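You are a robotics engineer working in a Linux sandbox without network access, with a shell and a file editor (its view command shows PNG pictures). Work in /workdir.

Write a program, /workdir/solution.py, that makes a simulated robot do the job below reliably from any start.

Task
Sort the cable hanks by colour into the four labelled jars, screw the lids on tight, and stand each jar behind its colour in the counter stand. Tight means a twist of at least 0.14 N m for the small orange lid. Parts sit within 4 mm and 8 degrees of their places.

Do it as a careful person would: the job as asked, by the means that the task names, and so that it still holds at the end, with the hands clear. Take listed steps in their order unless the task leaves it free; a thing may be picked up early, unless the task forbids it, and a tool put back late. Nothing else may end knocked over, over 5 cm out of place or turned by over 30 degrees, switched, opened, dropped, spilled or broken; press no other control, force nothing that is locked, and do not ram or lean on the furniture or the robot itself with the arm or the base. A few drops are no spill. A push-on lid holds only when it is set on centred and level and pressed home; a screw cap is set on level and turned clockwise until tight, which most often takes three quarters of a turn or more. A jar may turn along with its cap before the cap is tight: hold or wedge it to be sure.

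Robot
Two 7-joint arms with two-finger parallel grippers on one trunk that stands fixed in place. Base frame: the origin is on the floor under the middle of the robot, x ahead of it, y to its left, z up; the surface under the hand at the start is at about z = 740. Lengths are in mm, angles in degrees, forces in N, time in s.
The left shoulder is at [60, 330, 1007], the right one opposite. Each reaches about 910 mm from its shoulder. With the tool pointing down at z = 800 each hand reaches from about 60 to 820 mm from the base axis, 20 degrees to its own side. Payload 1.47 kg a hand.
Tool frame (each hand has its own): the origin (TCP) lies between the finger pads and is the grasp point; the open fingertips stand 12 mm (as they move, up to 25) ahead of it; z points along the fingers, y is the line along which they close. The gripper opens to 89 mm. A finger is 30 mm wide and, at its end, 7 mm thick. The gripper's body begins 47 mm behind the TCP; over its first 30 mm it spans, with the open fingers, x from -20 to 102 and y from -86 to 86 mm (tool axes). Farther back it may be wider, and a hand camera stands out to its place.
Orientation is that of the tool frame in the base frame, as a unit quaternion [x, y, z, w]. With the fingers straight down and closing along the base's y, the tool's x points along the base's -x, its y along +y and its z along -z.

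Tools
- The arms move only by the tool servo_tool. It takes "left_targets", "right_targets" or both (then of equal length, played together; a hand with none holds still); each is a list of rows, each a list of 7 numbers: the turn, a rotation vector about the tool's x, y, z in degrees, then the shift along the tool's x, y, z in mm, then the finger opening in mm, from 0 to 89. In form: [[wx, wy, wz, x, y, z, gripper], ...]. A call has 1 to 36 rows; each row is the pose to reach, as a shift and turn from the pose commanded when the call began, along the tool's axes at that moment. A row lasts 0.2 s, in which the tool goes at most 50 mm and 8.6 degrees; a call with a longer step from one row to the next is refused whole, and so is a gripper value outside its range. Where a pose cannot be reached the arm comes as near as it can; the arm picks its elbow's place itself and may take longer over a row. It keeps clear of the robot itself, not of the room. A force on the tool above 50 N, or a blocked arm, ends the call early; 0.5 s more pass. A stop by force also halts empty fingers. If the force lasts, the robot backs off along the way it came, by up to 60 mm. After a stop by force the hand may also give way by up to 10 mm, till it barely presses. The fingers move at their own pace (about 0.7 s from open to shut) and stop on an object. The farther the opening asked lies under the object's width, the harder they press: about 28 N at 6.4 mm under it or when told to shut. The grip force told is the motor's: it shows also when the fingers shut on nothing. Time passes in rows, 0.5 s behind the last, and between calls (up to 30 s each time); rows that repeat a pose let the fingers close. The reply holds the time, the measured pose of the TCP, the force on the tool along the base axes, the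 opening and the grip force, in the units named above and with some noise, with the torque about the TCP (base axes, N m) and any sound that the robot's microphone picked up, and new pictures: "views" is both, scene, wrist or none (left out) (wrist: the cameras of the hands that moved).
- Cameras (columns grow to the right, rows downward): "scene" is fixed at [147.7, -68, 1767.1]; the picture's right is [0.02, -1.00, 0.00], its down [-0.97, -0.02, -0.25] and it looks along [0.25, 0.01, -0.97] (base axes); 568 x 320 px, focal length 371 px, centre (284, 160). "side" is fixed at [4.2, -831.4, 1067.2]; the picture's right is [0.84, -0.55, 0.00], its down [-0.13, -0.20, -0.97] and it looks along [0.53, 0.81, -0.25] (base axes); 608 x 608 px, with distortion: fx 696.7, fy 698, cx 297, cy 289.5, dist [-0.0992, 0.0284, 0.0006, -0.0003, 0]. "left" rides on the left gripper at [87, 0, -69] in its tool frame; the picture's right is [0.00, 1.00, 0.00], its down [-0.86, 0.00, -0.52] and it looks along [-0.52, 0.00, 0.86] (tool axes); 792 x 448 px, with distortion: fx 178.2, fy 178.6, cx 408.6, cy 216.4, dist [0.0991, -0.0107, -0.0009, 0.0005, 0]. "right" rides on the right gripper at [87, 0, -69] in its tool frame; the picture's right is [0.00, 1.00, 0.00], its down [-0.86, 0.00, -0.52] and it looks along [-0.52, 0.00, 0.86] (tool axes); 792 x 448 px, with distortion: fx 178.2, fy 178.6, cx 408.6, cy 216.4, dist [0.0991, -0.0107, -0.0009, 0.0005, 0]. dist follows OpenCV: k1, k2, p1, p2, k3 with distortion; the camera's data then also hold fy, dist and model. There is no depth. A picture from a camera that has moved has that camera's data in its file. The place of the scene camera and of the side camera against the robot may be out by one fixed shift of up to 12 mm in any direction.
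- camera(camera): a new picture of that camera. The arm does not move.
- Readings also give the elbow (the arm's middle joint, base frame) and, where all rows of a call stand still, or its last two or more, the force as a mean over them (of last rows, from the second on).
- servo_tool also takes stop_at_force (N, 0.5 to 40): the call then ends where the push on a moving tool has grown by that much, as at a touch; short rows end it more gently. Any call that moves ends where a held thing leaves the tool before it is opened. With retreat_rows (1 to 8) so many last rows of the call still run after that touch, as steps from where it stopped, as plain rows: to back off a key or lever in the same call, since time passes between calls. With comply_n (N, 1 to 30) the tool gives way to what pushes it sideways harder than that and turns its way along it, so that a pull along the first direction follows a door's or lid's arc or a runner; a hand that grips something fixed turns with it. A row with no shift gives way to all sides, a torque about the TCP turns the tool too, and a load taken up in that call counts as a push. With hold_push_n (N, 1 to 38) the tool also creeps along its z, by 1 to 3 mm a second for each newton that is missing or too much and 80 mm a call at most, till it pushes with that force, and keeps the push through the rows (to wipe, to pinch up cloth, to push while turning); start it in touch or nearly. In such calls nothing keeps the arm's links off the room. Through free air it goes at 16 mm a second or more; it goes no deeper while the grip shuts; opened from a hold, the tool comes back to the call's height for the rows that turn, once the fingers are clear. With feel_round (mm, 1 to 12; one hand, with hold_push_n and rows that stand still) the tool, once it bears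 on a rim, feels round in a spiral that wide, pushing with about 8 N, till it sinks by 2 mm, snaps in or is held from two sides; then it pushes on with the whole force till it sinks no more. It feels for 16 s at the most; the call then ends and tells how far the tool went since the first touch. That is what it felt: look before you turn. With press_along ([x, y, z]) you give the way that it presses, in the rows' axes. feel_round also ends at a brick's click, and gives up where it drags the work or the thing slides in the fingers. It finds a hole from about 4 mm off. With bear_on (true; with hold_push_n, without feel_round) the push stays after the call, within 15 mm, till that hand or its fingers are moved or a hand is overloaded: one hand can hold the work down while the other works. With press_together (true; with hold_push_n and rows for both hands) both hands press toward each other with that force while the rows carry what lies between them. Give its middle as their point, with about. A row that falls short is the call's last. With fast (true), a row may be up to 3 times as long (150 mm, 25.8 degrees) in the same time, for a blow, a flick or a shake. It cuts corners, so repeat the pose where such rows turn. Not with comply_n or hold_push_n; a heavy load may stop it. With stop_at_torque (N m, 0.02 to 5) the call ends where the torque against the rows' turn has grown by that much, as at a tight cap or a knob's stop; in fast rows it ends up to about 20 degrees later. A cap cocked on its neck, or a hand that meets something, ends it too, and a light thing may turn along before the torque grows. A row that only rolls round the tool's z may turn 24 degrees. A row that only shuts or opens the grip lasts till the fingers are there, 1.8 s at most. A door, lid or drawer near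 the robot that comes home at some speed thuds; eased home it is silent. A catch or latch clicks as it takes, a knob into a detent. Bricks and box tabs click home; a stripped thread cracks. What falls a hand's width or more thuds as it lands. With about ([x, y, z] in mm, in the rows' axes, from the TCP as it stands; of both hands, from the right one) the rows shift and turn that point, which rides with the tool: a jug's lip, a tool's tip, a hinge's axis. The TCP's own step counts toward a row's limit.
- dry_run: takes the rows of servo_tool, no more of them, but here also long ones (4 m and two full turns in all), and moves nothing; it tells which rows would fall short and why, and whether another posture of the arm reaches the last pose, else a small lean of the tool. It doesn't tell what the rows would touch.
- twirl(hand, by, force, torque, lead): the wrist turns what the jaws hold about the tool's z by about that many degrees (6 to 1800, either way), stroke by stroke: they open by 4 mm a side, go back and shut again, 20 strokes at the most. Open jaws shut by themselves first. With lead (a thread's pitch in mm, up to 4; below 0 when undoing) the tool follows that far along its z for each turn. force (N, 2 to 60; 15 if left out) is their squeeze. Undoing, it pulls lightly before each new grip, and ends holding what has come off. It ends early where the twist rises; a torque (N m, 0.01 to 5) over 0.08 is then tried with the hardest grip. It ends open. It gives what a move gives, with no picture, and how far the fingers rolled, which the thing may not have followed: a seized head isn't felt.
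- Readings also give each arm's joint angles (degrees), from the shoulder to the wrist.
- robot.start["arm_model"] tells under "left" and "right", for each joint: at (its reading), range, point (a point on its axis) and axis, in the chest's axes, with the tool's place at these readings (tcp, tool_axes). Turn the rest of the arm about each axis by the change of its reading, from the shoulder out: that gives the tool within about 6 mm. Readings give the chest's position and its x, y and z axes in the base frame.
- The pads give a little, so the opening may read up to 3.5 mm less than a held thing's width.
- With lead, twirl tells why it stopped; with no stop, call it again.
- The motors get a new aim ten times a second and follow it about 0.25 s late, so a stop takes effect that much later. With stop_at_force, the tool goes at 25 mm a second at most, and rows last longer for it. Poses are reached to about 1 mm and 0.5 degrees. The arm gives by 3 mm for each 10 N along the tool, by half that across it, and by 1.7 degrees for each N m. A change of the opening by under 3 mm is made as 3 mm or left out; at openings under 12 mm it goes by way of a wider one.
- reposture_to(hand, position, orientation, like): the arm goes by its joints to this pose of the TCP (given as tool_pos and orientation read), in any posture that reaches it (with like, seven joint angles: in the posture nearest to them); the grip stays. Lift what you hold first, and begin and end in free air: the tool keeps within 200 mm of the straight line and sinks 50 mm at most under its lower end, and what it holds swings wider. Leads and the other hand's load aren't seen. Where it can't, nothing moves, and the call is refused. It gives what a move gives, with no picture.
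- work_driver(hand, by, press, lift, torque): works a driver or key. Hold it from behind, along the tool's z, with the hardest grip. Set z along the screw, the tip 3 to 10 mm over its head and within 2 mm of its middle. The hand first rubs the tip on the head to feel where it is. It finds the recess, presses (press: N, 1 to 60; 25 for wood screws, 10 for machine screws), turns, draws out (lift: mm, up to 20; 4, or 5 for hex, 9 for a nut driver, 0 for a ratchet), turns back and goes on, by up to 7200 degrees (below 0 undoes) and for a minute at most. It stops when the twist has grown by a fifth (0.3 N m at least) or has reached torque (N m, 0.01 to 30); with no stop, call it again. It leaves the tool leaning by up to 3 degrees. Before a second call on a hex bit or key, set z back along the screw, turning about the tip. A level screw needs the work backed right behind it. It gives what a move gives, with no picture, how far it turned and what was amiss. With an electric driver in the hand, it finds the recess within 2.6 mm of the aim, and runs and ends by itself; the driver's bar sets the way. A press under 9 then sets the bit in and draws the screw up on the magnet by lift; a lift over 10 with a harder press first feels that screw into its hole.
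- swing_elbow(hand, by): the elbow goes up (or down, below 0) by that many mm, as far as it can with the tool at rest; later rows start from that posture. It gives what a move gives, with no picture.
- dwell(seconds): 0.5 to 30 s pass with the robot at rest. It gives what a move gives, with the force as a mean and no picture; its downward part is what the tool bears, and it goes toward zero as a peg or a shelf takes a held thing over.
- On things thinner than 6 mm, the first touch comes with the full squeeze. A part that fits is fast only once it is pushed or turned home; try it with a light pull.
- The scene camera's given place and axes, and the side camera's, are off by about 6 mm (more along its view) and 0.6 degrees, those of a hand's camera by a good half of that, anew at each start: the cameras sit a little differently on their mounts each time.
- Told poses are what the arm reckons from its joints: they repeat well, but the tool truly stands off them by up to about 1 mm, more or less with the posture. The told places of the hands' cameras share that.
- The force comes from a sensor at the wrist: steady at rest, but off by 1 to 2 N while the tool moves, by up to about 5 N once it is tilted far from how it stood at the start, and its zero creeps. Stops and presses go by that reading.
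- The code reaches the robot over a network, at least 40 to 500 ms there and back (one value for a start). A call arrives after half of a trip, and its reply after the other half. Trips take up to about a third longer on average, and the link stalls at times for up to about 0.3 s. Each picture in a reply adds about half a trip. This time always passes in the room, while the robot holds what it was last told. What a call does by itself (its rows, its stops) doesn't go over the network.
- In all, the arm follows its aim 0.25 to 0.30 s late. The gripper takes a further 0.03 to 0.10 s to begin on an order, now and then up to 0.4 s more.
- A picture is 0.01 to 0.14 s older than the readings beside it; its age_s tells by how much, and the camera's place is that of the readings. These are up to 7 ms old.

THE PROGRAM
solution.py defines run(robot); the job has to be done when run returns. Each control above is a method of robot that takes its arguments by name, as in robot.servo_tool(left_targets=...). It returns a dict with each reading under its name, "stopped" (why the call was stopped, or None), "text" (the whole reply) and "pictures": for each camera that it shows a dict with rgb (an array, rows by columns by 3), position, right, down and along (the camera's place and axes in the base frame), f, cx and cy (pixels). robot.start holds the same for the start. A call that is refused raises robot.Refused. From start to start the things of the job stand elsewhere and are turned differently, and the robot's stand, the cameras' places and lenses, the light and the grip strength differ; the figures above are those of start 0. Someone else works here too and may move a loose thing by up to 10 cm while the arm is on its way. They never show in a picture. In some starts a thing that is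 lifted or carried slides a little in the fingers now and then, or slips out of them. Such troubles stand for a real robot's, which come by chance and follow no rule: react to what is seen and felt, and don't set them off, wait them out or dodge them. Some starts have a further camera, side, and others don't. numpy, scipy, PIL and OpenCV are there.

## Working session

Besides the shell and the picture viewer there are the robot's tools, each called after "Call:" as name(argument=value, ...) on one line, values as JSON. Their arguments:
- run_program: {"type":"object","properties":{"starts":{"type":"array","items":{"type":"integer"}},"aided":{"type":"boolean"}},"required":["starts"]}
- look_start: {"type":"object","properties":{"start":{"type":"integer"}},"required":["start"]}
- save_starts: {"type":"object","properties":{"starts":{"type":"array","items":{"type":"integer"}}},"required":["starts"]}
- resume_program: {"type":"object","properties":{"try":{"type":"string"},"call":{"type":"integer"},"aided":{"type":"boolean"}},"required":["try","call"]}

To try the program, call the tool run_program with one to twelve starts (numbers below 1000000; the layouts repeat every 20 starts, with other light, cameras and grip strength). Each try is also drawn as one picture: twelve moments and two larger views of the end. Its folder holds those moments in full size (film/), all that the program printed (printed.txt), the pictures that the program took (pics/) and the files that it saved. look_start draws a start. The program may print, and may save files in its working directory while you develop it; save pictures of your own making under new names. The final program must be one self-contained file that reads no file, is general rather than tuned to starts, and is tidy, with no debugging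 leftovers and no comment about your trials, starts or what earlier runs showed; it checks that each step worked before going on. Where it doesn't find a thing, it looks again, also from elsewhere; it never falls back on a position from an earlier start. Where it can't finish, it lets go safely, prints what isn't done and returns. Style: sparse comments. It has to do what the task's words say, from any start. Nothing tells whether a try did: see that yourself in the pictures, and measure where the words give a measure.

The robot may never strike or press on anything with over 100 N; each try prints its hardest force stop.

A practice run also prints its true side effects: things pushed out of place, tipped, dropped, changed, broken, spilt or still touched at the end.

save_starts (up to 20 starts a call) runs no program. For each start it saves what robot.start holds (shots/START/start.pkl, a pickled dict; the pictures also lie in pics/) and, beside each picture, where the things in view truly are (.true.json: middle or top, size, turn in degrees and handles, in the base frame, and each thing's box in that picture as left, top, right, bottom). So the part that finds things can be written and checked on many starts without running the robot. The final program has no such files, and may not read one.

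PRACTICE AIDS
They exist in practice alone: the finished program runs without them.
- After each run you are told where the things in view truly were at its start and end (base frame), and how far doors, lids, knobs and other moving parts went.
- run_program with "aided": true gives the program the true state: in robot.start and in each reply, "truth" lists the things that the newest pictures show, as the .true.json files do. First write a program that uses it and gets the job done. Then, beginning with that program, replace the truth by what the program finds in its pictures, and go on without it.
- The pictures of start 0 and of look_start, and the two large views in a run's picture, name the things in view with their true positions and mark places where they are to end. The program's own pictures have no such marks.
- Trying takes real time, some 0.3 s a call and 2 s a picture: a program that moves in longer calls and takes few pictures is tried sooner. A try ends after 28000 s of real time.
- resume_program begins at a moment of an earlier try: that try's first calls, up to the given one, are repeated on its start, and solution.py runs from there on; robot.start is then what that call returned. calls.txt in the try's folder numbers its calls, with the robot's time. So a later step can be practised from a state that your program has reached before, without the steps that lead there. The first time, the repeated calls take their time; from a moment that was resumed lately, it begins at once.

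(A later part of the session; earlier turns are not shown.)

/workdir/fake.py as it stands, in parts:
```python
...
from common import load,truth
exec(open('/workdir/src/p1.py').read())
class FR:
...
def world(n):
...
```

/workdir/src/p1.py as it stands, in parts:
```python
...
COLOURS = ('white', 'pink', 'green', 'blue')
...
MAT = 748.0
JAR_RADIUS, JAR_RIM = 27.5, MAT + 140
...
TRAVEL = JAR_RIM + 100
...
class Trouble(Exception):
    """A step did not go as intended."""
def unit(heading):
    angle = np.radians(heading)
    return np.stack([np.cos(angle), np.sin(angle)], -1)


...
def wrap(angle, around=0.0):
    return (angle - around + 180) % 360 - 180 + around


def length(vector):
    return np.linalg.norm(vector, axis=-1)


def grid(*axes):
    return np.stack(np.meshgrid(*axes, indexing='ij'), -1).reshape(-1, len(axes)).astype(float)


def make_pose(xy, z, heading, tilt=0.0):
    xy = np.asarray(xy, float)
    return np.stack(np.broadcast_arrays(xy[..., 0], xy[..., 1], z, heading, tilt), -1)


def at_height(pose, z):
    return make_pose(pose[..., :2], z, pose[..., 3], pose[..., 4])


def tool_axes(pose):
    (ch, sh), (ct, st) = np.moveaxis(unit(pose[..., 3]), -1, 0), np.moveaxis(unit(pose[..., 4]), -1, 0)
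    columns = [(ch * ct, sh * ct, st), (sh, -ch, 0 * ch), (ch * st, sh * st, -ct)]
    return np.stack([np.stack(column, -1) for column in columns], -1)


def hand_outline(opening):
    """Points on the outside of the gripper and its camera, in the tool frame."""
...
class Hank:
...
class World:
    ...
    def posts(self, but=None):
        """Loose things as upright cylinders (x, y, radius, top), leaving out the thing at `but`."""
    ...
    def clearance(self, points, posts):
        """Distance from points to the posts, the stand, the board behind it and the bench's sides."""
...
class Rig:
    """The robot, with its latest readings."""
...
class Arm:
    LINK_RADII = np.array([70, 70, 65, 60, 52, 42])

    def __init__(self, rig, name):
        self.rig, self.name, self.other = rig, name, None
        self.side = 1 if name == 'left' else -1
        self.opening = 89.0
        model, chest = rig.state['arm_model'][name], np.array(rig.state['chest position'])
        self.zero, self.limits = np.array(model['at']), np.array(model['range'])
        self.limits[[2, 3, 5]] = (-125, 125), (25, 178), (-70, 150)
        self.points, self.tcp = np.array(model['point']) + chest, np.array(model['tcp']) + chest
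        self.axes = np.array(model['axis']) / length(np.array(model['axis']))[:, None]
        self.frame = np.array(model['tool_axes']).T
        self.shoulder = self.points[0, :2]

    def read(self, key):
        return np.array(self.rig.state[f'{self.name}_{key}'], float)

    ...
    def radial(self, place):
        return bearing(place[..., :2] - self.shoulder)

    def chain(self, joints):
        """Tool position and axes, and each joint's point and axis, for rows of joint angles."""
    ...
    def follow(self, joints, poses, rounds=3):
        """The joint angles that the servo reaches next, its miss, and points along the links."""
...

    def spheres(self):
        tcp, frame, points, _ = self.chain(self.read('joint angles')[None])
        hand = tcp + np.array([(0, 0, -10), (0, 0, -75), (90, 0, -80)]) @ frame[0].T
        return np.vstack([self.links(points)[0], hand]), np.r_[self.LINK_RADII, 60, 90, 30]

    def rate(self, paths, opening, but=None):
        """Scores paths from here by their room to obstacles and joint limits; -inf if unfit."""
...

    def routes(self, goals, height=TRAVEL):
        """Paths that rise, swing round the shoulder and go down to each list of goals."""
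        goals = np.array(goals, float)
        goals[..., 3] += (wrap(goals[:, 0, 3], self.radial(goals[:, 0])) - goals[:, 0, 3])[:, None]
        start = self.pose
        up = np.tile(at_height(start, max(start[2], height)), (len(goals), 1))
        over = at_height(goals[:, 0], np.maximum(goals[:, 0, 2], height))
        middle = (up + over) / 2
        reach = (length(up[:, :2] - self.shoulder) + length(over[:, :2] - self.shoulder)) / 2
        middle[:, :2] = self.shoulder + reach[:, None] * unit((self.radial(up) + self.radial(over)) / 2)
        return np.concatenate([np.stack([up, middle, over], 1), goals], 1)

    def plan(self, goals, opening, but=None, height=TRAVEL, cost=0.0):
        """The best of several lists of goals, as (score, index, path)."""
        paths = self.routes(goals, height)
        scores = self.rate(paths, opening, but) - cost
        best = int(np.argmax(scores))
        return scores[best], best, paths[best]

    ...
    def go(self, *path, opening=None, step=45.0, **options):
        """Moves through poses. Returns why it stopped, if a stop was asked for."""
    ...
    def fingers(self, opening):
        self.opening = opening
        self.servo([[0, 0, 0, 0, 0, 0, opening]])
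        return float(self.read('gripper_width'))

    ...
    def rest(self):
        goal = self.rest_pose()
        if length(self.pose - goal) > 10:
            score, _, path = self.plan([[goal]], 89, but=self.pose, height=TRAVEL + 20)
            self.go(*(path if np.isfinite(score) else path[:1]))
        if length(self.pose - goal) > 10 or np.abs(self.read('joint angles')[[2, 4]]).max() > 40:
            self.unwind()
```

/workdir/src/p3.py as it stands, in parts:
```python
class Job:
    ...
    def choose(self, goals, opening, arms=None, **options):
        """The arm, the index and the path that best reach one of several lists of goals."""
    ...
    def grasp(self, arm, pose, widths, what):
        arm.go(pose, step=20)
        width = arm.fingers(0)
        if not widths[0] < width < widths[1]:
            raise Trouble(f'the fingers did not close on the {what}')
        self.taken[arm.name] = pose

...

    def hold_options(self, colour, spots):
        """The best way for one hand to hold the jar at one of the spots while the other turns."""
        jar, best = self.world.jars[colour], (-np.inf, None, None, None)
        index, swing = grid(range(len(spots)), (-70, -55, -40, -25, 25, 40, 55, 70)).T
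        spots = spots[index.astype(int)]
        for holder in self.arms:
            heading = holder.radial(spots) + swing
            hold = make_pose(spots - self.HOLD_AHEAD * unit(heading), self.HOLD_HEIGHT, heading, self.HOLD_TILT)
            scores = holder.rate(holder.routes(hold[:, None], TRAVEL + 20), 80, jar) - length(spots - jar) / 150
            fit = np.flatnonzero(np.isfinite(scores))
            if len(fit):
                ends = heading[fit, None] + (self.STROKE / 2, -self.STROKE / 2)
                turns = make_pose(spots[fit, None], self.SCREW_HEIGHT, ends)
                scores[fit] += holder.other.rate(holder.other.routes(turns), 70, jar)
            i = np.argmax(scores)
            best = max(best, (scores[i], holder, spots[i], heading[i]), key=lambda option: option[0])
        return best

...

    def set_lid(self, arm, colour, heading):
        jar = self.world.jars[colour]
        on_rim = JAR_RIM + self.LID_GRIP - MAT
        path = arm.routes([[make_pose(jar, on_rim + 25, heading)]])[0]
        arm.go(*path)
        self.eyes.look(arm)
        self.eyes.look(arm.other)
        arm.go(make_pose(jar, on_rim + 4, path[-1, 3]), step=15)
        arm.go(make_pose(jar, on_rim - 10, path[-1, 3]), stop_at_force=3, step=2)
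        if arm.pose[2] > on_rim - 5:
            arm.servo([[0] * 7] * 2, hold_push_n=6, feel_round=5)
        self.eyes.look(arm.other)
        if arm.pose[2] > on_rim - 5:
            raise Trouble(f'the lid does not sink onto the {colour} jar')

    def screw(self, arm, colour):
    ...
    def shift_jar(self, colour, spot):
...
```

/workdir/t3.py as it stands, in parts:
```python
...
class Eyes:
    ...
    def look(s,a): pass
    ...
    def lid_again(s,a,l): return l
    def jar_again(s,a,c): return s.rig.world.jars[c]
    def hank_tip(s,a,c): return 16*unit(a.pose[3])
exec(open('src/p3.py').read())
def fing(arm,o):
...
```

```bash
cd /workdir; cat > t4.py <<'E'
from fake import *
rig=world(0); w=rig.world; w.jars={}; w.lids=[]; w.hanks=[]; w.stand=np.array([900.,0])
L=rig.arms[0]; L.limits[1]=(-75,110)
import itertools
for tilt,z,t0 in ((80,815,0),(80,815,25),(70,812,15)):
  print('tilt',tilt,t0)
  for x in (280,340,400,460,520,580):
    line=''
    for y in (300,200,100,0,-100,-200,-300):
        s=np.array([x,y]); hd=np.arange(-150,100,10.)
        hold=make_pose(s-6*unit(hd),z,hd,tilt)
        pre=at_height(hold,990); pre0=pre.copy(); pre0[:,4]=t0
        P=L.routes(np.stack([pre0,pre,hold],1),990)
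        sc=L.rate(P,80); ok=sc>-1.6
        runs=[(int(g[0]),int(g[-1])) for k,gg in itertools.groupby(zip(ok,hd),key=lambda t:t[0]) if k for g in [[t[1] for t in gg]]]
        line+=' | %-20s'%(' '.join('%d..%d'%r for r in runs))
    print(x,line)
E
python t4.py
```

```text
tilt 80 0
280  |                      |                      |                      | -150..-140           | -150..-110 10..30    | -150..-120 -30..10   | -150..-120 -40..-30 
340  |                      |                      |                      | -150..-110           | -150..-110 -10..40   | -150..-110 -30..10   |                     
400  |                      |                      | -150..-110           | -150..-90 20..70     | -150..-100 -20..60   | -150..-110 -30..20   |                     
460  |                      | -140..-100           | -150..-80 30..80     | -150..-80 -10..80    | -150..-90 -20..50    | -140..-100 -70..-70 -20..30 |                     
520  | -120..-40 40..90     | -140..-50 30..90     | -140..-70 10..90     | -140..-80 0..70      | -130..-90 -10..50    |                      |                     
580  | -120..-40 30..90     | -120..-50 20..90     | -130..-60 10..80     | -130..-80 0..60      | -120..-80 -10..40    |                      |                     
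tilt 80 25
280  |                      |                      |                      | -150..-150           | -150..-110           | -150..-110 -40..10   | -150..-120 -50..-30 
340  |                      |                      |                      | -150..-120           | -150..-100 10..20    | -150..-110 -30..10   | -140..-110 -80..-80 -40..-10
400  |                      |                      | -150..-130           | -150..-90 40..40 60..60 | -150..-90 -20..60    | -150..-100 -30..20   | -130..-110 -80..-80 -40..0
460  |                      | -130..-110           | -150..-60 50..80     | -150..-80 10..70     | -150..-90 -20..50    | -140..-100 -30..30   | -110..-100 -30..-10 
520  | -120..-60 60..90     | -130..-50 40..90     | -140..-60 20..90     | -140..-70 0..70      | -130..-80 -10..50    | -120..-90 -20..20    | -30..-30            
580  | -120..-40 30..90     | -120..-50 20..90     | -130..-60 10..80     | -130..-70 0..60      | -120..-80 -10..40    | -100..-90 -60..-60 -20..10 |                     
tilt 70 15
280  |                      |                      |                      | -150..-110           | -150..-100 10..20    | -150..-110 -40..10   | -150..-110 -90..-90 -50..-30
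340  |                      |                      |                      | -150..-90            | -150..-90 0..60      | -150..-100 -30..10   | -140..-120 -40..-10 
400  |                      |                      | -150..-80            | -150..-70 30..70     | -150..-80 -20..60    | -150..-100 -30..30   | -110..-70 -40..-10  
460  |                      | -130..-70            | -150..-60 40..90     | -150..-70 0..80      | -150..-80 -20..60    | -140..-100 -60..-60 -30..30 | -70..-70            
520  | -130..-50 40..90     | -140..-40 30..90     | -150..-60 0..90      | -140..-70 0..70      | -140..-80 -10..50    | -120..-90 -70..-60 -20..20 |                     
580  | -120..-40 30..90     | -130..-50 20..90     | -130..-50 10..80     | -130..-70 0..60      | -120..-80 -50..-50 -10..40 | -70..-50 -20..-20    |                     
```

```bash
cd /workdir; python - <<'E'
s=open('src/p1.py').read()
s=s.replace("self.limits[[2, 3, 5]] = (-125, 125), (25, 178), (-70, 150)","self.limits[[1, 2, 3, 5]] = (-85, 110), (-125, 125), (25, 178), (-70, 150)")
open('src/p1.py','w').write(s)
s=open('src/p3.py').read()
a=s.index("    def hold_options"); b=s.index("    def set_lid")
s=s[:a]+'''    def hold_goals(self, spot, heading):
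        place = spot - self.HOLD_AHEAD * unit(heading)
        stages = ((TRAVEL, 15), (TRAVEL, self.HOLD_TILT), (self.HOLD_HEIGHT, self.HOLD_TILT))
        return np.stack([make_pose(place, z, heading, tilt) for z, tilt in stages], -2)

    def best_hold(self, colour, holder, spots):
        """How this hand best holds the jar at one of the spots while the other one turns its lid."""
        jar, turner = self.world.jars[colour], holder.other
        index, swing = grid(range(len(spots)), np.r_[-100:-29:12, 30:101:12]).T
        spots = spots[index.astype(int)]
        heading = holder.radial(spots) + swing
        scores = holder.rate(holder.routes(self.hold_goals(spots, heading)), 80, jar)
        scores -= length(spots - jar) / 200 + 0.5 * (length(spots - jar) > 1)
        fit = np.flatnonzero(np.isfinite(scores))
        if len(fit):
            ends = heading[fit, None] + (self.STROKE / 2, -self.STROKE / 2)
            scores[fit] += turner.rate(turner.routes(make_pose(spots[fit, None], self.SCREW_HEIGHT, ends)), 70, jar)
        best = np.argmax(scores)
        return scores[best], colour, holder, spots[best], heading[best]

    def free_spots(self, colour):
        spots = self.world.stand + grid(np.arange(-225, -79, 20), np.arange(-250, 251, 25))
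        points = np.c_[spots, np.full(len(spots), MAT)]
        room = self.world.clearance(points, self.world.posts(self.world.jars[colour]) + (0, 0, 20, 0))
        return spots[room > JAR_RADIUS + 14]

    def cap_jar(self):
        world = self.world
        for arm in self.arms:
            arm.rest()
        if not world.lids:
            raise Trouble('a lid is missing')
        holders = [arm.other for arm in self.arms if np.isfinite(self.best_lid(arm)[0])]
        pairs = [(colour, holder) for colour in COLOURS if colour not in world.capped for holder in holders]
        if not pairs:
            raise Trouble('no lid can be reached')
        options = [self.best_hold(colour, holder, world.jars[colour][None]) for colour, holder in pairs]
        if max(option[0] for option in options) < -2.2:
            options += [self.best_hold(colour, holder, self.free_spots(colour)) for colour, holder in pairs]
        score, colour, holder, spot, heading = max(options, key=lambda option: option[0])
        if not np.isfinite(score):
            raise Trouble('no jar can be held for its lid')
        if length(spot - world.jars[colour]) > 1:
            self.shift_jar(colour, spot)
        arm = holder.other
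        self.take_lid(arm)
        arm.rest()
        self.hold_jar(holder, colour, heading)
        self.set_lid(arm, colour, heading + self.STROKE / 2)
        self.screw(arm, colour)
        arm.fingers(76)
        arm.go(at_height(arm.pose, TRAVEL))
        arm.rest()
        holder.fingers(80)
        world.capped.add(colour)
        holder.go(*self.hold_goals(world.jars[colour], holder.pose[3])[1::-1])
        self.eyes.look(holder)

    def best_lid(self, arm):
        headings = np.arange(-180.0, 180, 20)
        plans = [(*arm.plan(make_pose(lid, self.LID_GRIP, headings)[:, None], 78, but=lid,
                            cost=length(lid - arm.shoulder) / 100), lid) for lid in self.world.lids]
        return max(plans, key=lambda plan: plan[0])

    def take_lid(self, arm):
        score, _, path, lid = self.best_lid(arm)
        if not np.isfinite(score):
            raise Trouble(f'the {arm.name} arm reaches no lid')
        heading = path[-1, 3]
        arm.go(*path[:-1], at_height(path[-1], JAR_RIM + 45), opening=78)
        lid = self.eyes.lid_again(arm, lid)
        arm.go(make_pose(lid, self.LID_GRIP + 35, heading))
        lid = self.eyes.lid_again(arm, lid)
        self.grasp(arm, make_pose(lid, self.LID_GRIP, heading), (54, 62), 'lid')
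        self.world.lids = [other for other in self.world.lids if other is not lid]
        arm.go(at_height(arm.pose, TRAVEL))

    def hold_jar(self, holder, colour, heading):
        jar = self.world.jars[colour]
        _, _, path = self.choose([self.hold_goals(jar, heading)], 80, [holder], but=jar)
        heading = path[-1, 3]
        holder.go(*path[:-1], at_height(path[-1], JAR_RIM + 60), opening=80)
        if length(self.eyes.jar_again(holder, colour) - jar) > 12:
            raise Trouble(f'the {colour} jar has moved')
        pose = self.hold_goals(self.world.jars[colour], heading)[-1]
        holder.go(at_height(pose, JAR_RIM + 40), pose, step=30)
        holder.go(self.hold_goals(self.eyes.jar_again(holder, colour), heading)[-1])
        if not 48 < holder.fingers(0) < 58:
            raise Trouble(f'the fingers did not close on the {colour} jar')
        self.world.jars[colour] = holder.pose[:2] + self.HOLD_AHEAD * unit(heading)

'''+s[b:]
open('src/p3.py','w').write(s)
E
(python t3.py 0 1 2 3 4 5 6 7 8 9 > o1.txt &  python t3.py 10 11 12 13 14 15 16 17 18 19 > o2.txt; wait); cat o1.txt o2.txt | grep -v "42.0$" | cut -c1-125 | sed 's/\.0//g'
```

```text
layout 0 [549. -65.]
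   cap pink [-76. 195.] holder right -28 [84, 58, -18, 83, -64, 79, 137] [4, 3, 23, 125, -1, 52, 44
   cap green [-131. -100.] holder left 36 [68, 70, 19, 60, -82, 110, 136] [64, -12, -38, 138, -9, 51.
   cap blue [-131.  100.] holder right -42 [68, 50, 6, 94, -67, 99, 149] [-5, 5, 45, 124, -4, 52, 4
   lane white [ -76. -195.] [-145. -200.] [-110. -198.] 5
   cap white [-145. -200.] holder left -6 [64, 55, 19, 90, -110, 82, 140] [48, -22, -36, 146, -16, 53
  ok 164 497 571 3 7.6
layout 1 [ 499. -115.]
   cap pink [-76. 195.] holder right -28 [57, 50, 22, 99, -86, 100, 150] [-1, -1, 36, 129, 1, 51, 5
   cap green [-128. -111.] holder left 5 [66, 56, 23, 90, -100, 94, 141] [16, -23, 3, 151, 1, 52, -
   lane blue [-131.  100.] [-85.  25.] [-108.   62.] 5
   cap blue [-85.  25.] holder left -8 [23, 46, 49, 132, -130, 98, 149] [16, -3, 18, 132, 1, 51, -4
   lane white [ -89. -209.] [-185. -225.] [-137. -217.] 5
   cap white [-185. -225.] holder left -27 [76, 52, 10, 93, -117, 67, 144] [-5, -41, 3, 163, 2, 58,
  ok 169 521 586 5 11
layout 2 [599.  85.]
   cap white [ -76. -195.] holder left 22 [63, 53, 3, 89, -87, 82, 142] [40, 12, -15, 113, 4, 55, -
   cap green [-131. -100.] holder left 38 [47, 50, 25, 100, -85, 103, 151] [51, 13, -15, 113, 4, 55
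   cap blue [-131.  100.] holder right -24 [81, 65, -12, 70, -68, 83, 132] [-2, -2, 21, 131, 1, 51,
   cap pink [-205.   25.] holder right -35 [71, 56, 11, 84, -72, 103, 145] [4, -9, 28, 137, 6, 51, 
  ok 165 493 559 3 7.6
layout 3 [499.  35.]
   cap white [ -76. -195.] holder left 25 [79, 57, -3, 82, -73, 88, 139] [17, -8, 8, 137, 1, 51, -4
   cap pink [-76. 195.] holder right -19 [72, 67, 11, 65, -86, 95, 133] [25, -13, -9, 142, -3, 51, 
   cap blue [-124.   92.] holder right 15 [31, 44, 46, 132, -130, 94, 150] [20, -13, 12, 142, 4, 51
   cap green [-131. -100.] holder left 38 [64, 52, 19, 94, -72, 107, 152] [2, -9, 37, 136, 7, 51, -
  ok 177 496 574 2 5.5
layout 4 [499.  85.]
   cap white [ -76. -195.] holder left 28 [76, 51, -0, 92, -73, 89, 145] [22, -4, 10, 133, 1, 51, -
   cap blue [-131.  100.] holder right -17 [66, 57, 23, 87, -91, 101, 143] [28, -20, -3, 149, -1, 52.
   cap green [-131. -100.] holder left -18 [10, 37, 55, 154, -140, 98, 156] [6, -1, 39, 129, 1, 51,
   lane pink [-65. 207.] [-145.  225.] [-105.  216.] 5
   cap pink [-145.  225.] holder right 13 [71, 56, 16, 87, -110, 78, 139] [-7, -31, 11, 156, 7, 54,
  ok 184 514 582 3 7.2
layout 5 [599. -15.]
   cap pink [-76. 195.] holder right -28 [82, 74, -28, 58, -53, 77, 124] [33, 8, -15, 119, 2, 53, 3
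   cap blue [-131.  100.] holder right -43 [73, 61, -5, 76, -63, 95, 138] [48, 6, -17, 122, 2, 53, 
   cap green [-113. -100.] holder left 32 [81, 59, -17, 80, -63, 81, 136] [59, 7, -33, 121, 5, 53, 
   lane white [ -76. -195.] [-145. -200.] [-110. -198.] 5
   cap white [-145. -200.] holder left 12 [91, 62, -25, 80, -67, 67, 135] [67, -10, -50, 135, -9, 51.
  ok 160 490 569 2 7.6
layout 6 [599.  35.]
   cap white [ -62. -210.] holder left 19 [88, 69, -36, 74, -56, 61, 129] [46, 12, -30, 116, 7, 54,
   cap green [-131. -100.] holder right -67 [53, 54, 9, 86, -60, 108, 151] [56, 23, -14, 99, 6, 59,
   cap blue [-128.  113.] holder left 66 [46, 44, 9, 106, -63, 100, 156] [59, 36, -14, 79, 9, 66, -
   lane pink [-76. 195.] [-165.  225.] [-120.  210.] 5
   cap pink [-165.  225.] holder right 6 [97, 59, -32, 88, -80, 51, 142] [33, -13, -22, 141, -6, 51
  ok 160 492 566 2 7.5
layout 7 [ 649. -115.]
   cap pink [-76. 195.] holder right -25 [56, 55, 5, 87, -91, 82, 141] [31, 23, -5, 98, 2, 59, 44
   cap blue [-131.  100.] holder right -29 [36, 46, 28, 110, -99, 97, 151] [38, 23, -1, 98, 1, 59, 
   cap green [-125. -114.] holder left -8 [87, 58, -32, 88, -95, 44, 149] [-7, 6, 20, 122, -2, 53, 
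   cap white [-185.  -25.] holder left 29 [75, 59, -4, 79, -73, 88, 138] [-1, 0, 26, 128, -0, 52, -
  ok 164 493 559 2 6.4
layout 8 [549.  35.]
   cap pink [-76. 195.] holder right -10 [95, 67, -35, 76, -59, 60, 130] [26, -4, -12, 133, -1, 51,
   cap blue [-122.   91.] holder right -25 [83, 53, -10, 91, -70, 83, 142] [37, -5, -7, 134, -1, 51
   cap green [-131. -100.] holder right -64 [55, 49, 12, 96, -58, 107, 156] [57, 16, -10, 108, 3, 56.
   cap white [ -91. -181.] holder left 28 [84, 60, -15, 79, -64, 82, 136] [68, -2, -43, 130, -1, 51
  ok 162 472 550 2 5.5
layout 9 [ 649. -115.]
   cap pink [-89. 200.] holder right -24 [64, 54, -4, 89, -85, 77, 141] [31, 20, -5, 102, 2, 58, 45
   cap blue [-131.  100.] holder right -29 [44, 44, 18, 110, -94, 91, 152] [38, 23, -1, 98, 1, 59, 
   cap green [-131. -100.] holder left -8 [85, 55, -28, 92, -99, 47, 151] [13, 5, 1, 123, -0, 53, -
   cap white [-205.  -25.] holder left 39 [75, 67, -2, 63, -66, 100, 134] [33, -3, -6, 132, -0, 51,
  ok 163 495 558 3 6.5
layout 10 [649. -65.]
   cap pink [-76. 195.] holder right -22 [67, 60, -8, 77, -82, 74, 136] [30, 19, -10, 104, 4, 57, 4
   cap blue [-131.  100.] holder right -37 [52, 53, 15, 90, -84, 96, 145] [39, 18, -7, 105, 2, 57, 
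   cap green [-131. -100.] holder left 19 [80, 60, -19, 79, -73, 70, 135] [13, 7, 7, 119, -1, 53, -
   cap white [-205.  -25.] holder left 42 [69, 60, 4, 76, -68, 101, 141] [29, 1, 3, 127, -0, 52, -5
  ok 163 499 573 3 7.6
layout 11 [ 649. -115.]
   cap pink [-76. 195.] holder right -25 [56, 55, 5, 87, -91, 82, 141] [30, 23, -5, 98, 2, 59, 44
   cap blue [-131.  100.] holder right -29 [36, 46, 28, 110, -99, 97, 151] [38, 23, -1, 98, 0, 59, 
   cap green [-131. -100.] holder left -8 [85, 55, -27, 92, -99, 47, 151] [-7, 5, 22, 123, -2, 53, 
   cap white [-205.  -25.] holder left 39 [75, 67, -1, 63, -66, 100, 134] [3, -3, 23, 132, 2, 51, -
  ok 163 492 557 2 6.4
layout 12 [649.  85.]
   cap white [ -76. -195.] holder left 25 [66, 59, -7, 79, -81, 77, 137] [47, 22, -27, 102, 12, 59,
   cap green [-131. -100.] holder right -65 [63, 66, -7, 65, -54, 105, 137] [25, 24, 14, 98, -6, 60
   cap blue [-131.  100.] holder right -16 [83, 62, -23, 78, -70, 66, 134] [9, 6, 9, 121, -1, 53, 4
   lane pink [-86. 210.] [-225.  150.] [-156.  180.] 5
   cap pink [-225.  150.] holder right -7 [87, 58, -14, 83, -78, 71, 138] [-2, -13, 17, 142, 5, 51,
  ok 163 500 575 3 7.3
layout 13 [499. -15.]
   cap pink [-76. 195.] holder right -21 [69, 59, 13, 79, -86, 96, 139] [0, -10, 22, 139, 5, 51, 42
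   cap white [ -95. -206.] holder left 8 [69, 56, 14, 86, -95, 88, 140] [11, -16, 6, 145, 2, 51, -3
   cap green [-131. -100.] holder left -13 [30, 44, 48, 133, -128, 97, 151] [11, -14, 23, 142, 7, 51.
   cap blue [-131.  100.] holder right -35 [54, 57, 35, 92, -84, 116, 152] [-13, -15, 50, 138, 14, 52
  ok 178 496 567 3 5.7
layout 14 [549.  35.]
   cap white [ -68. -212.] holder left 16 [86, 58, -21, 84, -71, 69, 137] [73, 1, -53, 128, 1, 52, 
   cap green [-131. -100.] holder right -63 [60, 49, 6, 97, -55, 104, 154] [58, 16, -11, 108, 4, 56
   cap blue [-131.  100.] holder right -36 [84, 62, -11, 74, -59, 93, 136] [42, -7, -14, 136, -2, 51.
   cap pink [-76. 195.] holder right -22 [89, 77, -32, 54, -48, 76, 121] [42, -4, -28, 133, -2, 51,
  ok 162 476 551 2 5.3
layout 15 [549. -15.]
   cap pink [-76. 195.] holder right -25 [84, 65, -19, 71, -62, 79, 131] [67, -1, -47, 130, -1, 51,
   cap white [ -93. -202.] holder left 24 [100, 81, -51, 62, -28, 70, 116] [62, -9, -45, 135, -8, 51.
   cap blue [-131.  100.] holder left 56 [71, 42, -7, 110, -55, 92, 154] [69, 20, -22, 104, 9, 58, 
   cap green [-131. -100.] holder left 15 [104, 51, -34, 106, -66, 62, 145] [70, -6, -38, 134, -5, 51
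  ok 168 484 557 2 5.4
layout 16 [649.  35.]
   cap blue [-131.  100.] holder right -19 [81, 56, -20, 88, -75, 68, 140] [45, 10, -23, 117, 5, 54
   cap green [-131. -100.] holder right -58 [56, 52, 0, 90, -65, 96, 146] [64, 33, -30, 88, 18, 64,
   lane white [ -76. -195.] [-145. -200.] [-110. -198.] 5
   cap white [-145. -200.] holder left 30 [92, 75, -42, 65, -38, 72, 122] [61, 7, -42, 122, 6, 53, 
   lane pink [-77. 213.] [-205.  175.] [-141.  194.] 5
   cap pink [-205.  175.] holder right -9 [93, 59, -26, 86, -70, 65, 137] [2, -8, 15, 137, 3, 51, 5
  ok 162 518 593 3 10.3
layout 17 [549. -15.]
   cap pink [-76. 195.] holder right -25 [85, 65, -19, 71, -62, 79, 131] [45, -1, -25, 130, -1, 51,
   cap white [ -96. -209.] holder left 11 [96, 65, -33, 79, -60, 62, 132] [58, -9, -42, 136, -8, 51
   cap blue [-131.  100.] holder right -27 [75, 47, -0, 100, -74, 88, 148] [58, -2, -23, 131, -1, 51.
   cap green [-131. -100.] holder left 27 [89, 53, -17, 93, -64, 81, 142] [60, -6, -29, 134, -4, 51
  ok 170 482 554 2 5.5
layout 18 [649. -65.]
   cap pink [-76. 195.] holder right -22 [67, 60, -8, 77, -82, 74, 136] [35, 19, -16, 104, 6, 58, 4
   cap blue [-131.  100.] holder right -37 [52, 53, 15, 90, -84, 96, 145] [46, 18, -15, 105, 5, 57,
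   cap green [-131. -100.] holder left 19 [86, 62, -27, 80, -66, 65, 134] [16, 7, 4, 119, -1, 53, -
   lane white [ -90. -201.] [-225. -175.] [-158. -188.] 5
   cap white [-225. -175.] holder left 9 [92, 61, -22, 79, -70, 68, 135] [7, -13, 6, 142, 2, 51, -4
  ok 162 497 577 3 7.4
layout 19 [649. -65.]
   cap pink [-76. 195.] holder right -22 [67, 60, -8, 77, -82, 74, 136] [35, 19, -16, 104, 6, 58, 4
   cap blue [-131.  100.] holder right -37 [52, 53, 15, 90, -84, 96, 145] [46, 18, -15, 105, 5, 57,
   cap green [-131. -100.] holder left 19 [86, 62, -28, 80, -65, 65, 134] [13, 7, 7, 119, -1, 53, -
   cap white [-205.  -25.] holder left 42 [75, 60, -4, 77, -63, 97, 140] [28, 1, 4, 127, -0, 52, -5
  ok 162 495 569 3 7.7
```

```bash
cd /workdir; python - <<'E'
s=open('src/p1.py').read()
a=s.index("    def spheres"); b=s.index("    def routes")
s=s[:a]+'''    def spheres(self, with_hand=True):
        tcp, frame, points, _ = self.chain(self.read('joint angles')[None])
        hand = tcp + np.array([(0, 0, -10), (0, 0, -75), (90, 0, -80)]) @ frame[0].T
        return np.vstack([self.links(points)[0], hand[:3 * with_hand]])

    def rate(self, paths, opening, but=None, others=None):
        """Scores paths by their room to obstacles and joint limits (-inf: unfit); gives the links at their ends."""
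        world, outline, count = self.rig.world, hand_outline(opening), len(paths)
        posts = world.posts(but)
        bases = [(*arm.shoulder, 65, arm.points[0, 2] + 60) for arm in (self, self.other)]
        others = self.other.spheres() if others is None else others
        others = np.broadcast_to(others, (count, *others.shape[-2:]))
        sizes = np.r_[self.LINK_RADII, self.HAND_RADII][:others.shape[1]]
        radii = np.r_[self.LINK_RADII, np.zeros(len(outline))]
        joints, links = np.tile(self.read('joint angles'), (count, 1)), np.zeros((count, 6, 3))
        paths = np.concatenate([np.tile(self.pose, (count, 1, 1)), paths], 1)
        room, slack, effort, live = np.full(count, 25.0), np.full(count, 35.0), np.zeros(count), np.arange(count)
        for leg in range(1, paths.shape[1]):
            first, change = paths[:, leg - 1], paths[:, leg] - paths[:, leg - 1]
            span = np.maximum(length(change[:, :3]) / 50, length(change[:, 3:]) / 12)
            effort += span
            for part in np.linspace(0, 1, int(span.max()) + 2)[1:]:
                if not len(live):
                    break
                poses = first[live] + part * change[live]
                joints[live], miss, links[live] = self.follow(joints[live], poses)
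                hand = poses[:, None, :3] + outline @ tool_axes(poses).transpose(0, 2, 1)
                body = np.concatenate([links[live], hand], 1)
                gap = world.clearance(body, posts)
                gap = np.minimum(gap, (length(body[:, :, None] - others[live, None]) - sizes).min(2))
                gap[:, 3:] = np.minimum(gap[:, 3:], world.clearance(body[:, 3:], bases))
                gap = np.minimum(gap - radii, 10 * (body[..., 2] - radii - MAT + 1))
                inside = np.minimum(joints[live] - self.limits[:, 0], self.limits[:, 1] - joints[live]).min(1)
                room[live] = np.minimum(room[live], gap.min(1))
                slack[live] = np.minimum(slack[live], np.where(miss < 3, inside, 0))
                live = live[(room[live] > 2) & (slack[live] > 5)]
        scores = np.full(count, -np.inf)
        scores[live] = np.log(room[live] / 25 * slack[live] / 35) - effort[live] / 60 - (joints[live, 2] / 90) ** 2
        return scores, links

'''+s[b:]
s=s.replace("    LINK_RADII = np.array([70, 70, 65, 60, 52, 42])","    LINK_RADII, HAND_RADII = np.array([70, 70, 65, 60, 52, 42]), np.array([60, 90, 30])")
s=s.replace("def plan(self, goals, opening, but=None, height=TRAVEL, cost=0.0):","def plan(self, goals, opening, but=None, height=TRAVEL, cost=0.0, others=None):")
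s=s.replace("scores = self.rate(paths, opening, but) - cost","scores = self.rate(paths, opening, but, others)[0] - cost")
open('src/p1.py','w').write(s)
s=open('src/p3.py').read()
s=s.replace("scores = holder.rate(holder.routes(self.hold_goals(spots, heading)), 80, jar)","scores, links = holder.rate(holder.routes(self.hold_goals(spots, heading)), 80, jar)")
s=s.replace("""            scores[fit] += turner.rate(turner.routes(make_pose(spots[fit, None], self.SCREW_HEIGHT, ends)), 70, jar)
""","""            paths = turner.routes(make_pose(spots[fit, None], self.SCREW_HEIGHT, ends), TRAVEL + 20)
            scores[fit] += turner.rate(paths, 70, jar, links[fit])[0]
""")
s=s.replace("path = arm.routes([[make_pose(jar, on_rim + 25, heading)]])[0]","path = arm.routes([[make_pose(jar, on_rim + 25, heading)]], TRAVEL + 20)[0]")
s=s.replace("""        arm.go(at_height(arm.pose, TRAVEL))
        arm.rest()
        holder.fingers(80)""","""        arm.rest()
        holder.fingers(80)""")
open('src/p3.py','w').write(s)
s=open('src/p1.py').read()
s=s.replace("""            score, _, path = self.plan([[goal]], 89, but=self.pose, height=TRAVEL + 20)
""","""            score, _, path = self.plan([[goal]], 70, self.pose, TRAVEL + 20, others=self.other.spheres(False))
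""")
open('src/p1.py','w').write(s)
E
(python t3.py 0 1 2 3 4 5 6 7 8 9 > o1.txt &  python t3.py 10 11 12 13 14 15 16 17 18 19 > o2.txt; wait); cat o1.txt o2.txt | grep -v "42.0$" | awk '/layout/{printf "\n%s %s ",$1,$2} /lane/{printf " shift-%s",$2} /ok|TROUBLE/{printf " %s",$0}'
cat > src/dbg.py <<'E'

# ---- development hooks
import pickle as _pk, time as _tm, traceback as _tb
_LOG = open('log.txt', 'w')
def log(*a): print(*a, file=_LOG, flush=True)
def _f(v, n=0): return '[' + ' '.join(f'{x:.{n}f}' for x in np.ravel(v)) + ']'
def _things(r): return [t for t in r.get('truth', [])]
_call = Rig.call
_n = [0]; _prev = {}
def _dcall(self, name, **k):
    _n[0] += 1
    who = [f.name for f in _tb.extract_stack()[:-1] if f.name not in ('run', '<module>', '_run_code', '_run_module_as_main', 'run_path', '_run_module_code', 'persist', 'servo', 'call', '<lambda>')]
    try: out = _call(self, name, **k)
    except Trouble as e: log('REFUSED', e); raise
    r = self.state
    arm = [a for a in self.arms if a.name + '_targets' in k or k.get('hand') == a.name][0]
    extra = [l[:170] for l in r['text'].split('\n') if not l.startswith(('time', 'left_', 'right_', 'chest', 'left joints', 'right joints', 'hardest', 'stops so far'))]
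    log(f"{_n[0]} t{r['time']:.1f}", '/'.join(who[-3:]), arm.name[0], _f(arm.pose, 1), 'q', _f(arm.read('joint angles')), 'F', _f(arm.read('force'), 1), 'T', _f(arm.read('ft_torque'), 2), 'w', arm.read('gripper_width'), extra or '')
    T = _things(r)
    for t in T:
        old = _prev.get(t['name'], [])
        if old and min(np.linalg.norm(np.array(t['centre']) - o['centre']) + abs(t['tilt'] - o['tilt']) / 2 for o in old) > 1.9:
            rel = (np.array(t['centre']) - arm.read('tool_pos')) @ arm.rotation
            log('      >', t['name'], _f(t['centre']), 'yaw', t['yaw'], 'tilt', t['tilt'], 'rel', _f(rel))
    for nme in {t['name'] for t in T}:
        new = [t for t in T if t['name'] == nme]
        _prev[nme] = new + [o for o in _prev.get(nme, []) if min(np.linalg.norm(np.array(t['centre']) - o['centre']) for t in new) > 3][:max(0, (4 if 'lid' in nme else 2 if 'hank' in nme else 1) - len(new))]
    return out
Rig.call = _dcall
def _snap(rig, cam, tag):
    r = rig.robot.camera(camera=cam); _n[0] += 1
    st = {k: v for k, v in rig.state.items() if k not in ('pictures', 'text', 'arm_model', 'truth')}
    pic = dict(r['pictures'][cam])
    _pk.dump(dict(pic=pic, truth=r.get('truth'), state=st, cam=cam, tag=tag), open(f'{_n[0]:03d}_{tag}_{cam}.pkl', 'wb'))
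    return r
E
cat > src/aid.py <<'E'

class Eyes:
    def __init__(s, rig):
        s.rig, s.w = rig, rig.world; s.rng = np.random.default_rng(int(rig.state['left_tool_pos'][0] * 10))
        s.bias = {c: s.rng.normal(0, .8, 2) for c in COLOURS}; s.all = []
    def merge(s, T):
        cap = lambda n: 4 if 'lid' in n else 2 if 'hank' in n else 1
        for n in {t['name'] for t in T}:
            new = [t for t in T if t['name'] == n]; old = [t for t in s.all if t['name'] == n]
            old.sort(key=lambda o: -min(np.linalg.norm(np.array(t['centre']) - o['centre']) for t in new))
            s.all = [t for t in s.all if t['name'] != n] + new + old[:cap(n) - len(new)]
        w = s.w
        w.jars = {t['name'].split()[0]: np.array(t['centre'][:2]) + s.bias[t['name'].split()[0]] for t in s.all if 'jar' in t['name']}
        w.lids = [np.array(t['centre'][:2]) for t in s.all if 'lid' in t['name'] and t['centre'][2] < 765]
        w.hanks = [Hank(t['name'].split()[0], np.array(t['centre']), t['yaw']) for t in s.all if 'hank' in t['name'] and t['centre'][2] < 780]
    def orient(s):
        s.merge(s.rig.state['truth']); w = s.w
        w.stand = np.mean([h.centre[:2] for h in w.hanks], 0) + [136, 0] if len(w.hanks) == 8 else np.median(np.array([w.jars[c] - o for c, o in zip(COLOURS, ((-76, -195), (-76, 195), (-131, -100), (-131, 100)))]), 0)
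        w.holes = {c: w.stand + [0, 114 - 76 * i] + s.bias[c] for i, c in enumerate(COLOURS)}
        _pk.dump(dict(s.rig.state), open('start.pkl', 'wb'))
    def survey(s, job):
        w = s.w
        for arm in s.rig.arms:
            arm.other.rest()
            for u, v, hd, tilt in ((-250, 90, -10, 30), (-130, 200, 90, -10)):
                c = grid((0, 40, 80), (-40, 0, 40), (-25, 0, 25), (0, -12))
                goals = make_pose(w.stand + np.c_[u + c[:, 0], arm.side * (v + c[:, 1])], 990, arm.side * (hd + c[:, 2]), tilt + c[:, 3])
                sc, i, path = arm.plan(goals[:, None], 89, cost=np.abs(c) @ [.01, .005, .01, .02])
                if np.isfinite(sc):
                    arm.go(*path, opening=89); s.look(arm, 'survey')
    def look(s, arm, tag=None):
        s.merge(_snap(s.rig, arm.name, tag or _tb.extract_stack()[-2].name)['truth'])
    def hank_again(s, arm, h):
        s.look(arm, 'hank')
        k = min(s.w.hanks, key=lambda k: length(k.centre - h.centre), default=None)
        if k is None or length(k.centre - h.centre) > 12 or abs(wrap(2 * (k.heading - h.heading))) > 24: raise Trouble('the hank has moved')
        return k
    def lid_again(s, arm, l):
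        s.look(arm, 'lid')
        k = min(s.w.lids, key=lambda k: length(k - l))
        if length(k - l) > 12: raise Trouble('the lid has moved')
        return k
    def jar_again(s, arm, c):
        s.look(arm, 'jar' + _tb.extract_stack()[-2].name); return s.w.jars[c]
    def hank_tip(s, arm, c): return 16 * unit(arm.pose[3])
E
cat src/p1.py src/dbg.py src/aid.py src/p3.py > solution.py
```

```text
layout 0  shift-white   ok 164 493 568 3 7.5
layout 1  shift-blue shift-white   ok 169 516 583 4 10.8
layout 2    ok 165 490 556 3 7.5
layout 3    ok 177 491 570 2 5.8
layout 4  shift-green   TROUBLE no arm reaches [390.  14.]
layout 5  shift-white   ok 160 486 565 2 7.8
layout 6  shift-pink   ok 160 488 562 2 7.3
layout 7    ok 164 489 555 2 6.4
layout 8    ok 162 469 547 2 5.4
layout 9    ok 163 492 554 3 6.5
layout 10    ok 163 496 571 3 7.6
layout 11    ok 163 489 554 2 6.4
layout 12  shift-pink   ok 163 497 571 3 7.2
layout 13    ok 178 492 564 3 5.8
layout 14    ok 162 473 547 2 5.7
layout 15    ok 168 481 554 2 5.8
layout 16  shift-white shift-pink   ok 162 515 589 3 10.5
layout 17    ok 170 479 551 2 5.6
layout 18  shift-white   ok 162 493 573 3 7.5
layout 19    ok 162 492 566 3 7.6
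```

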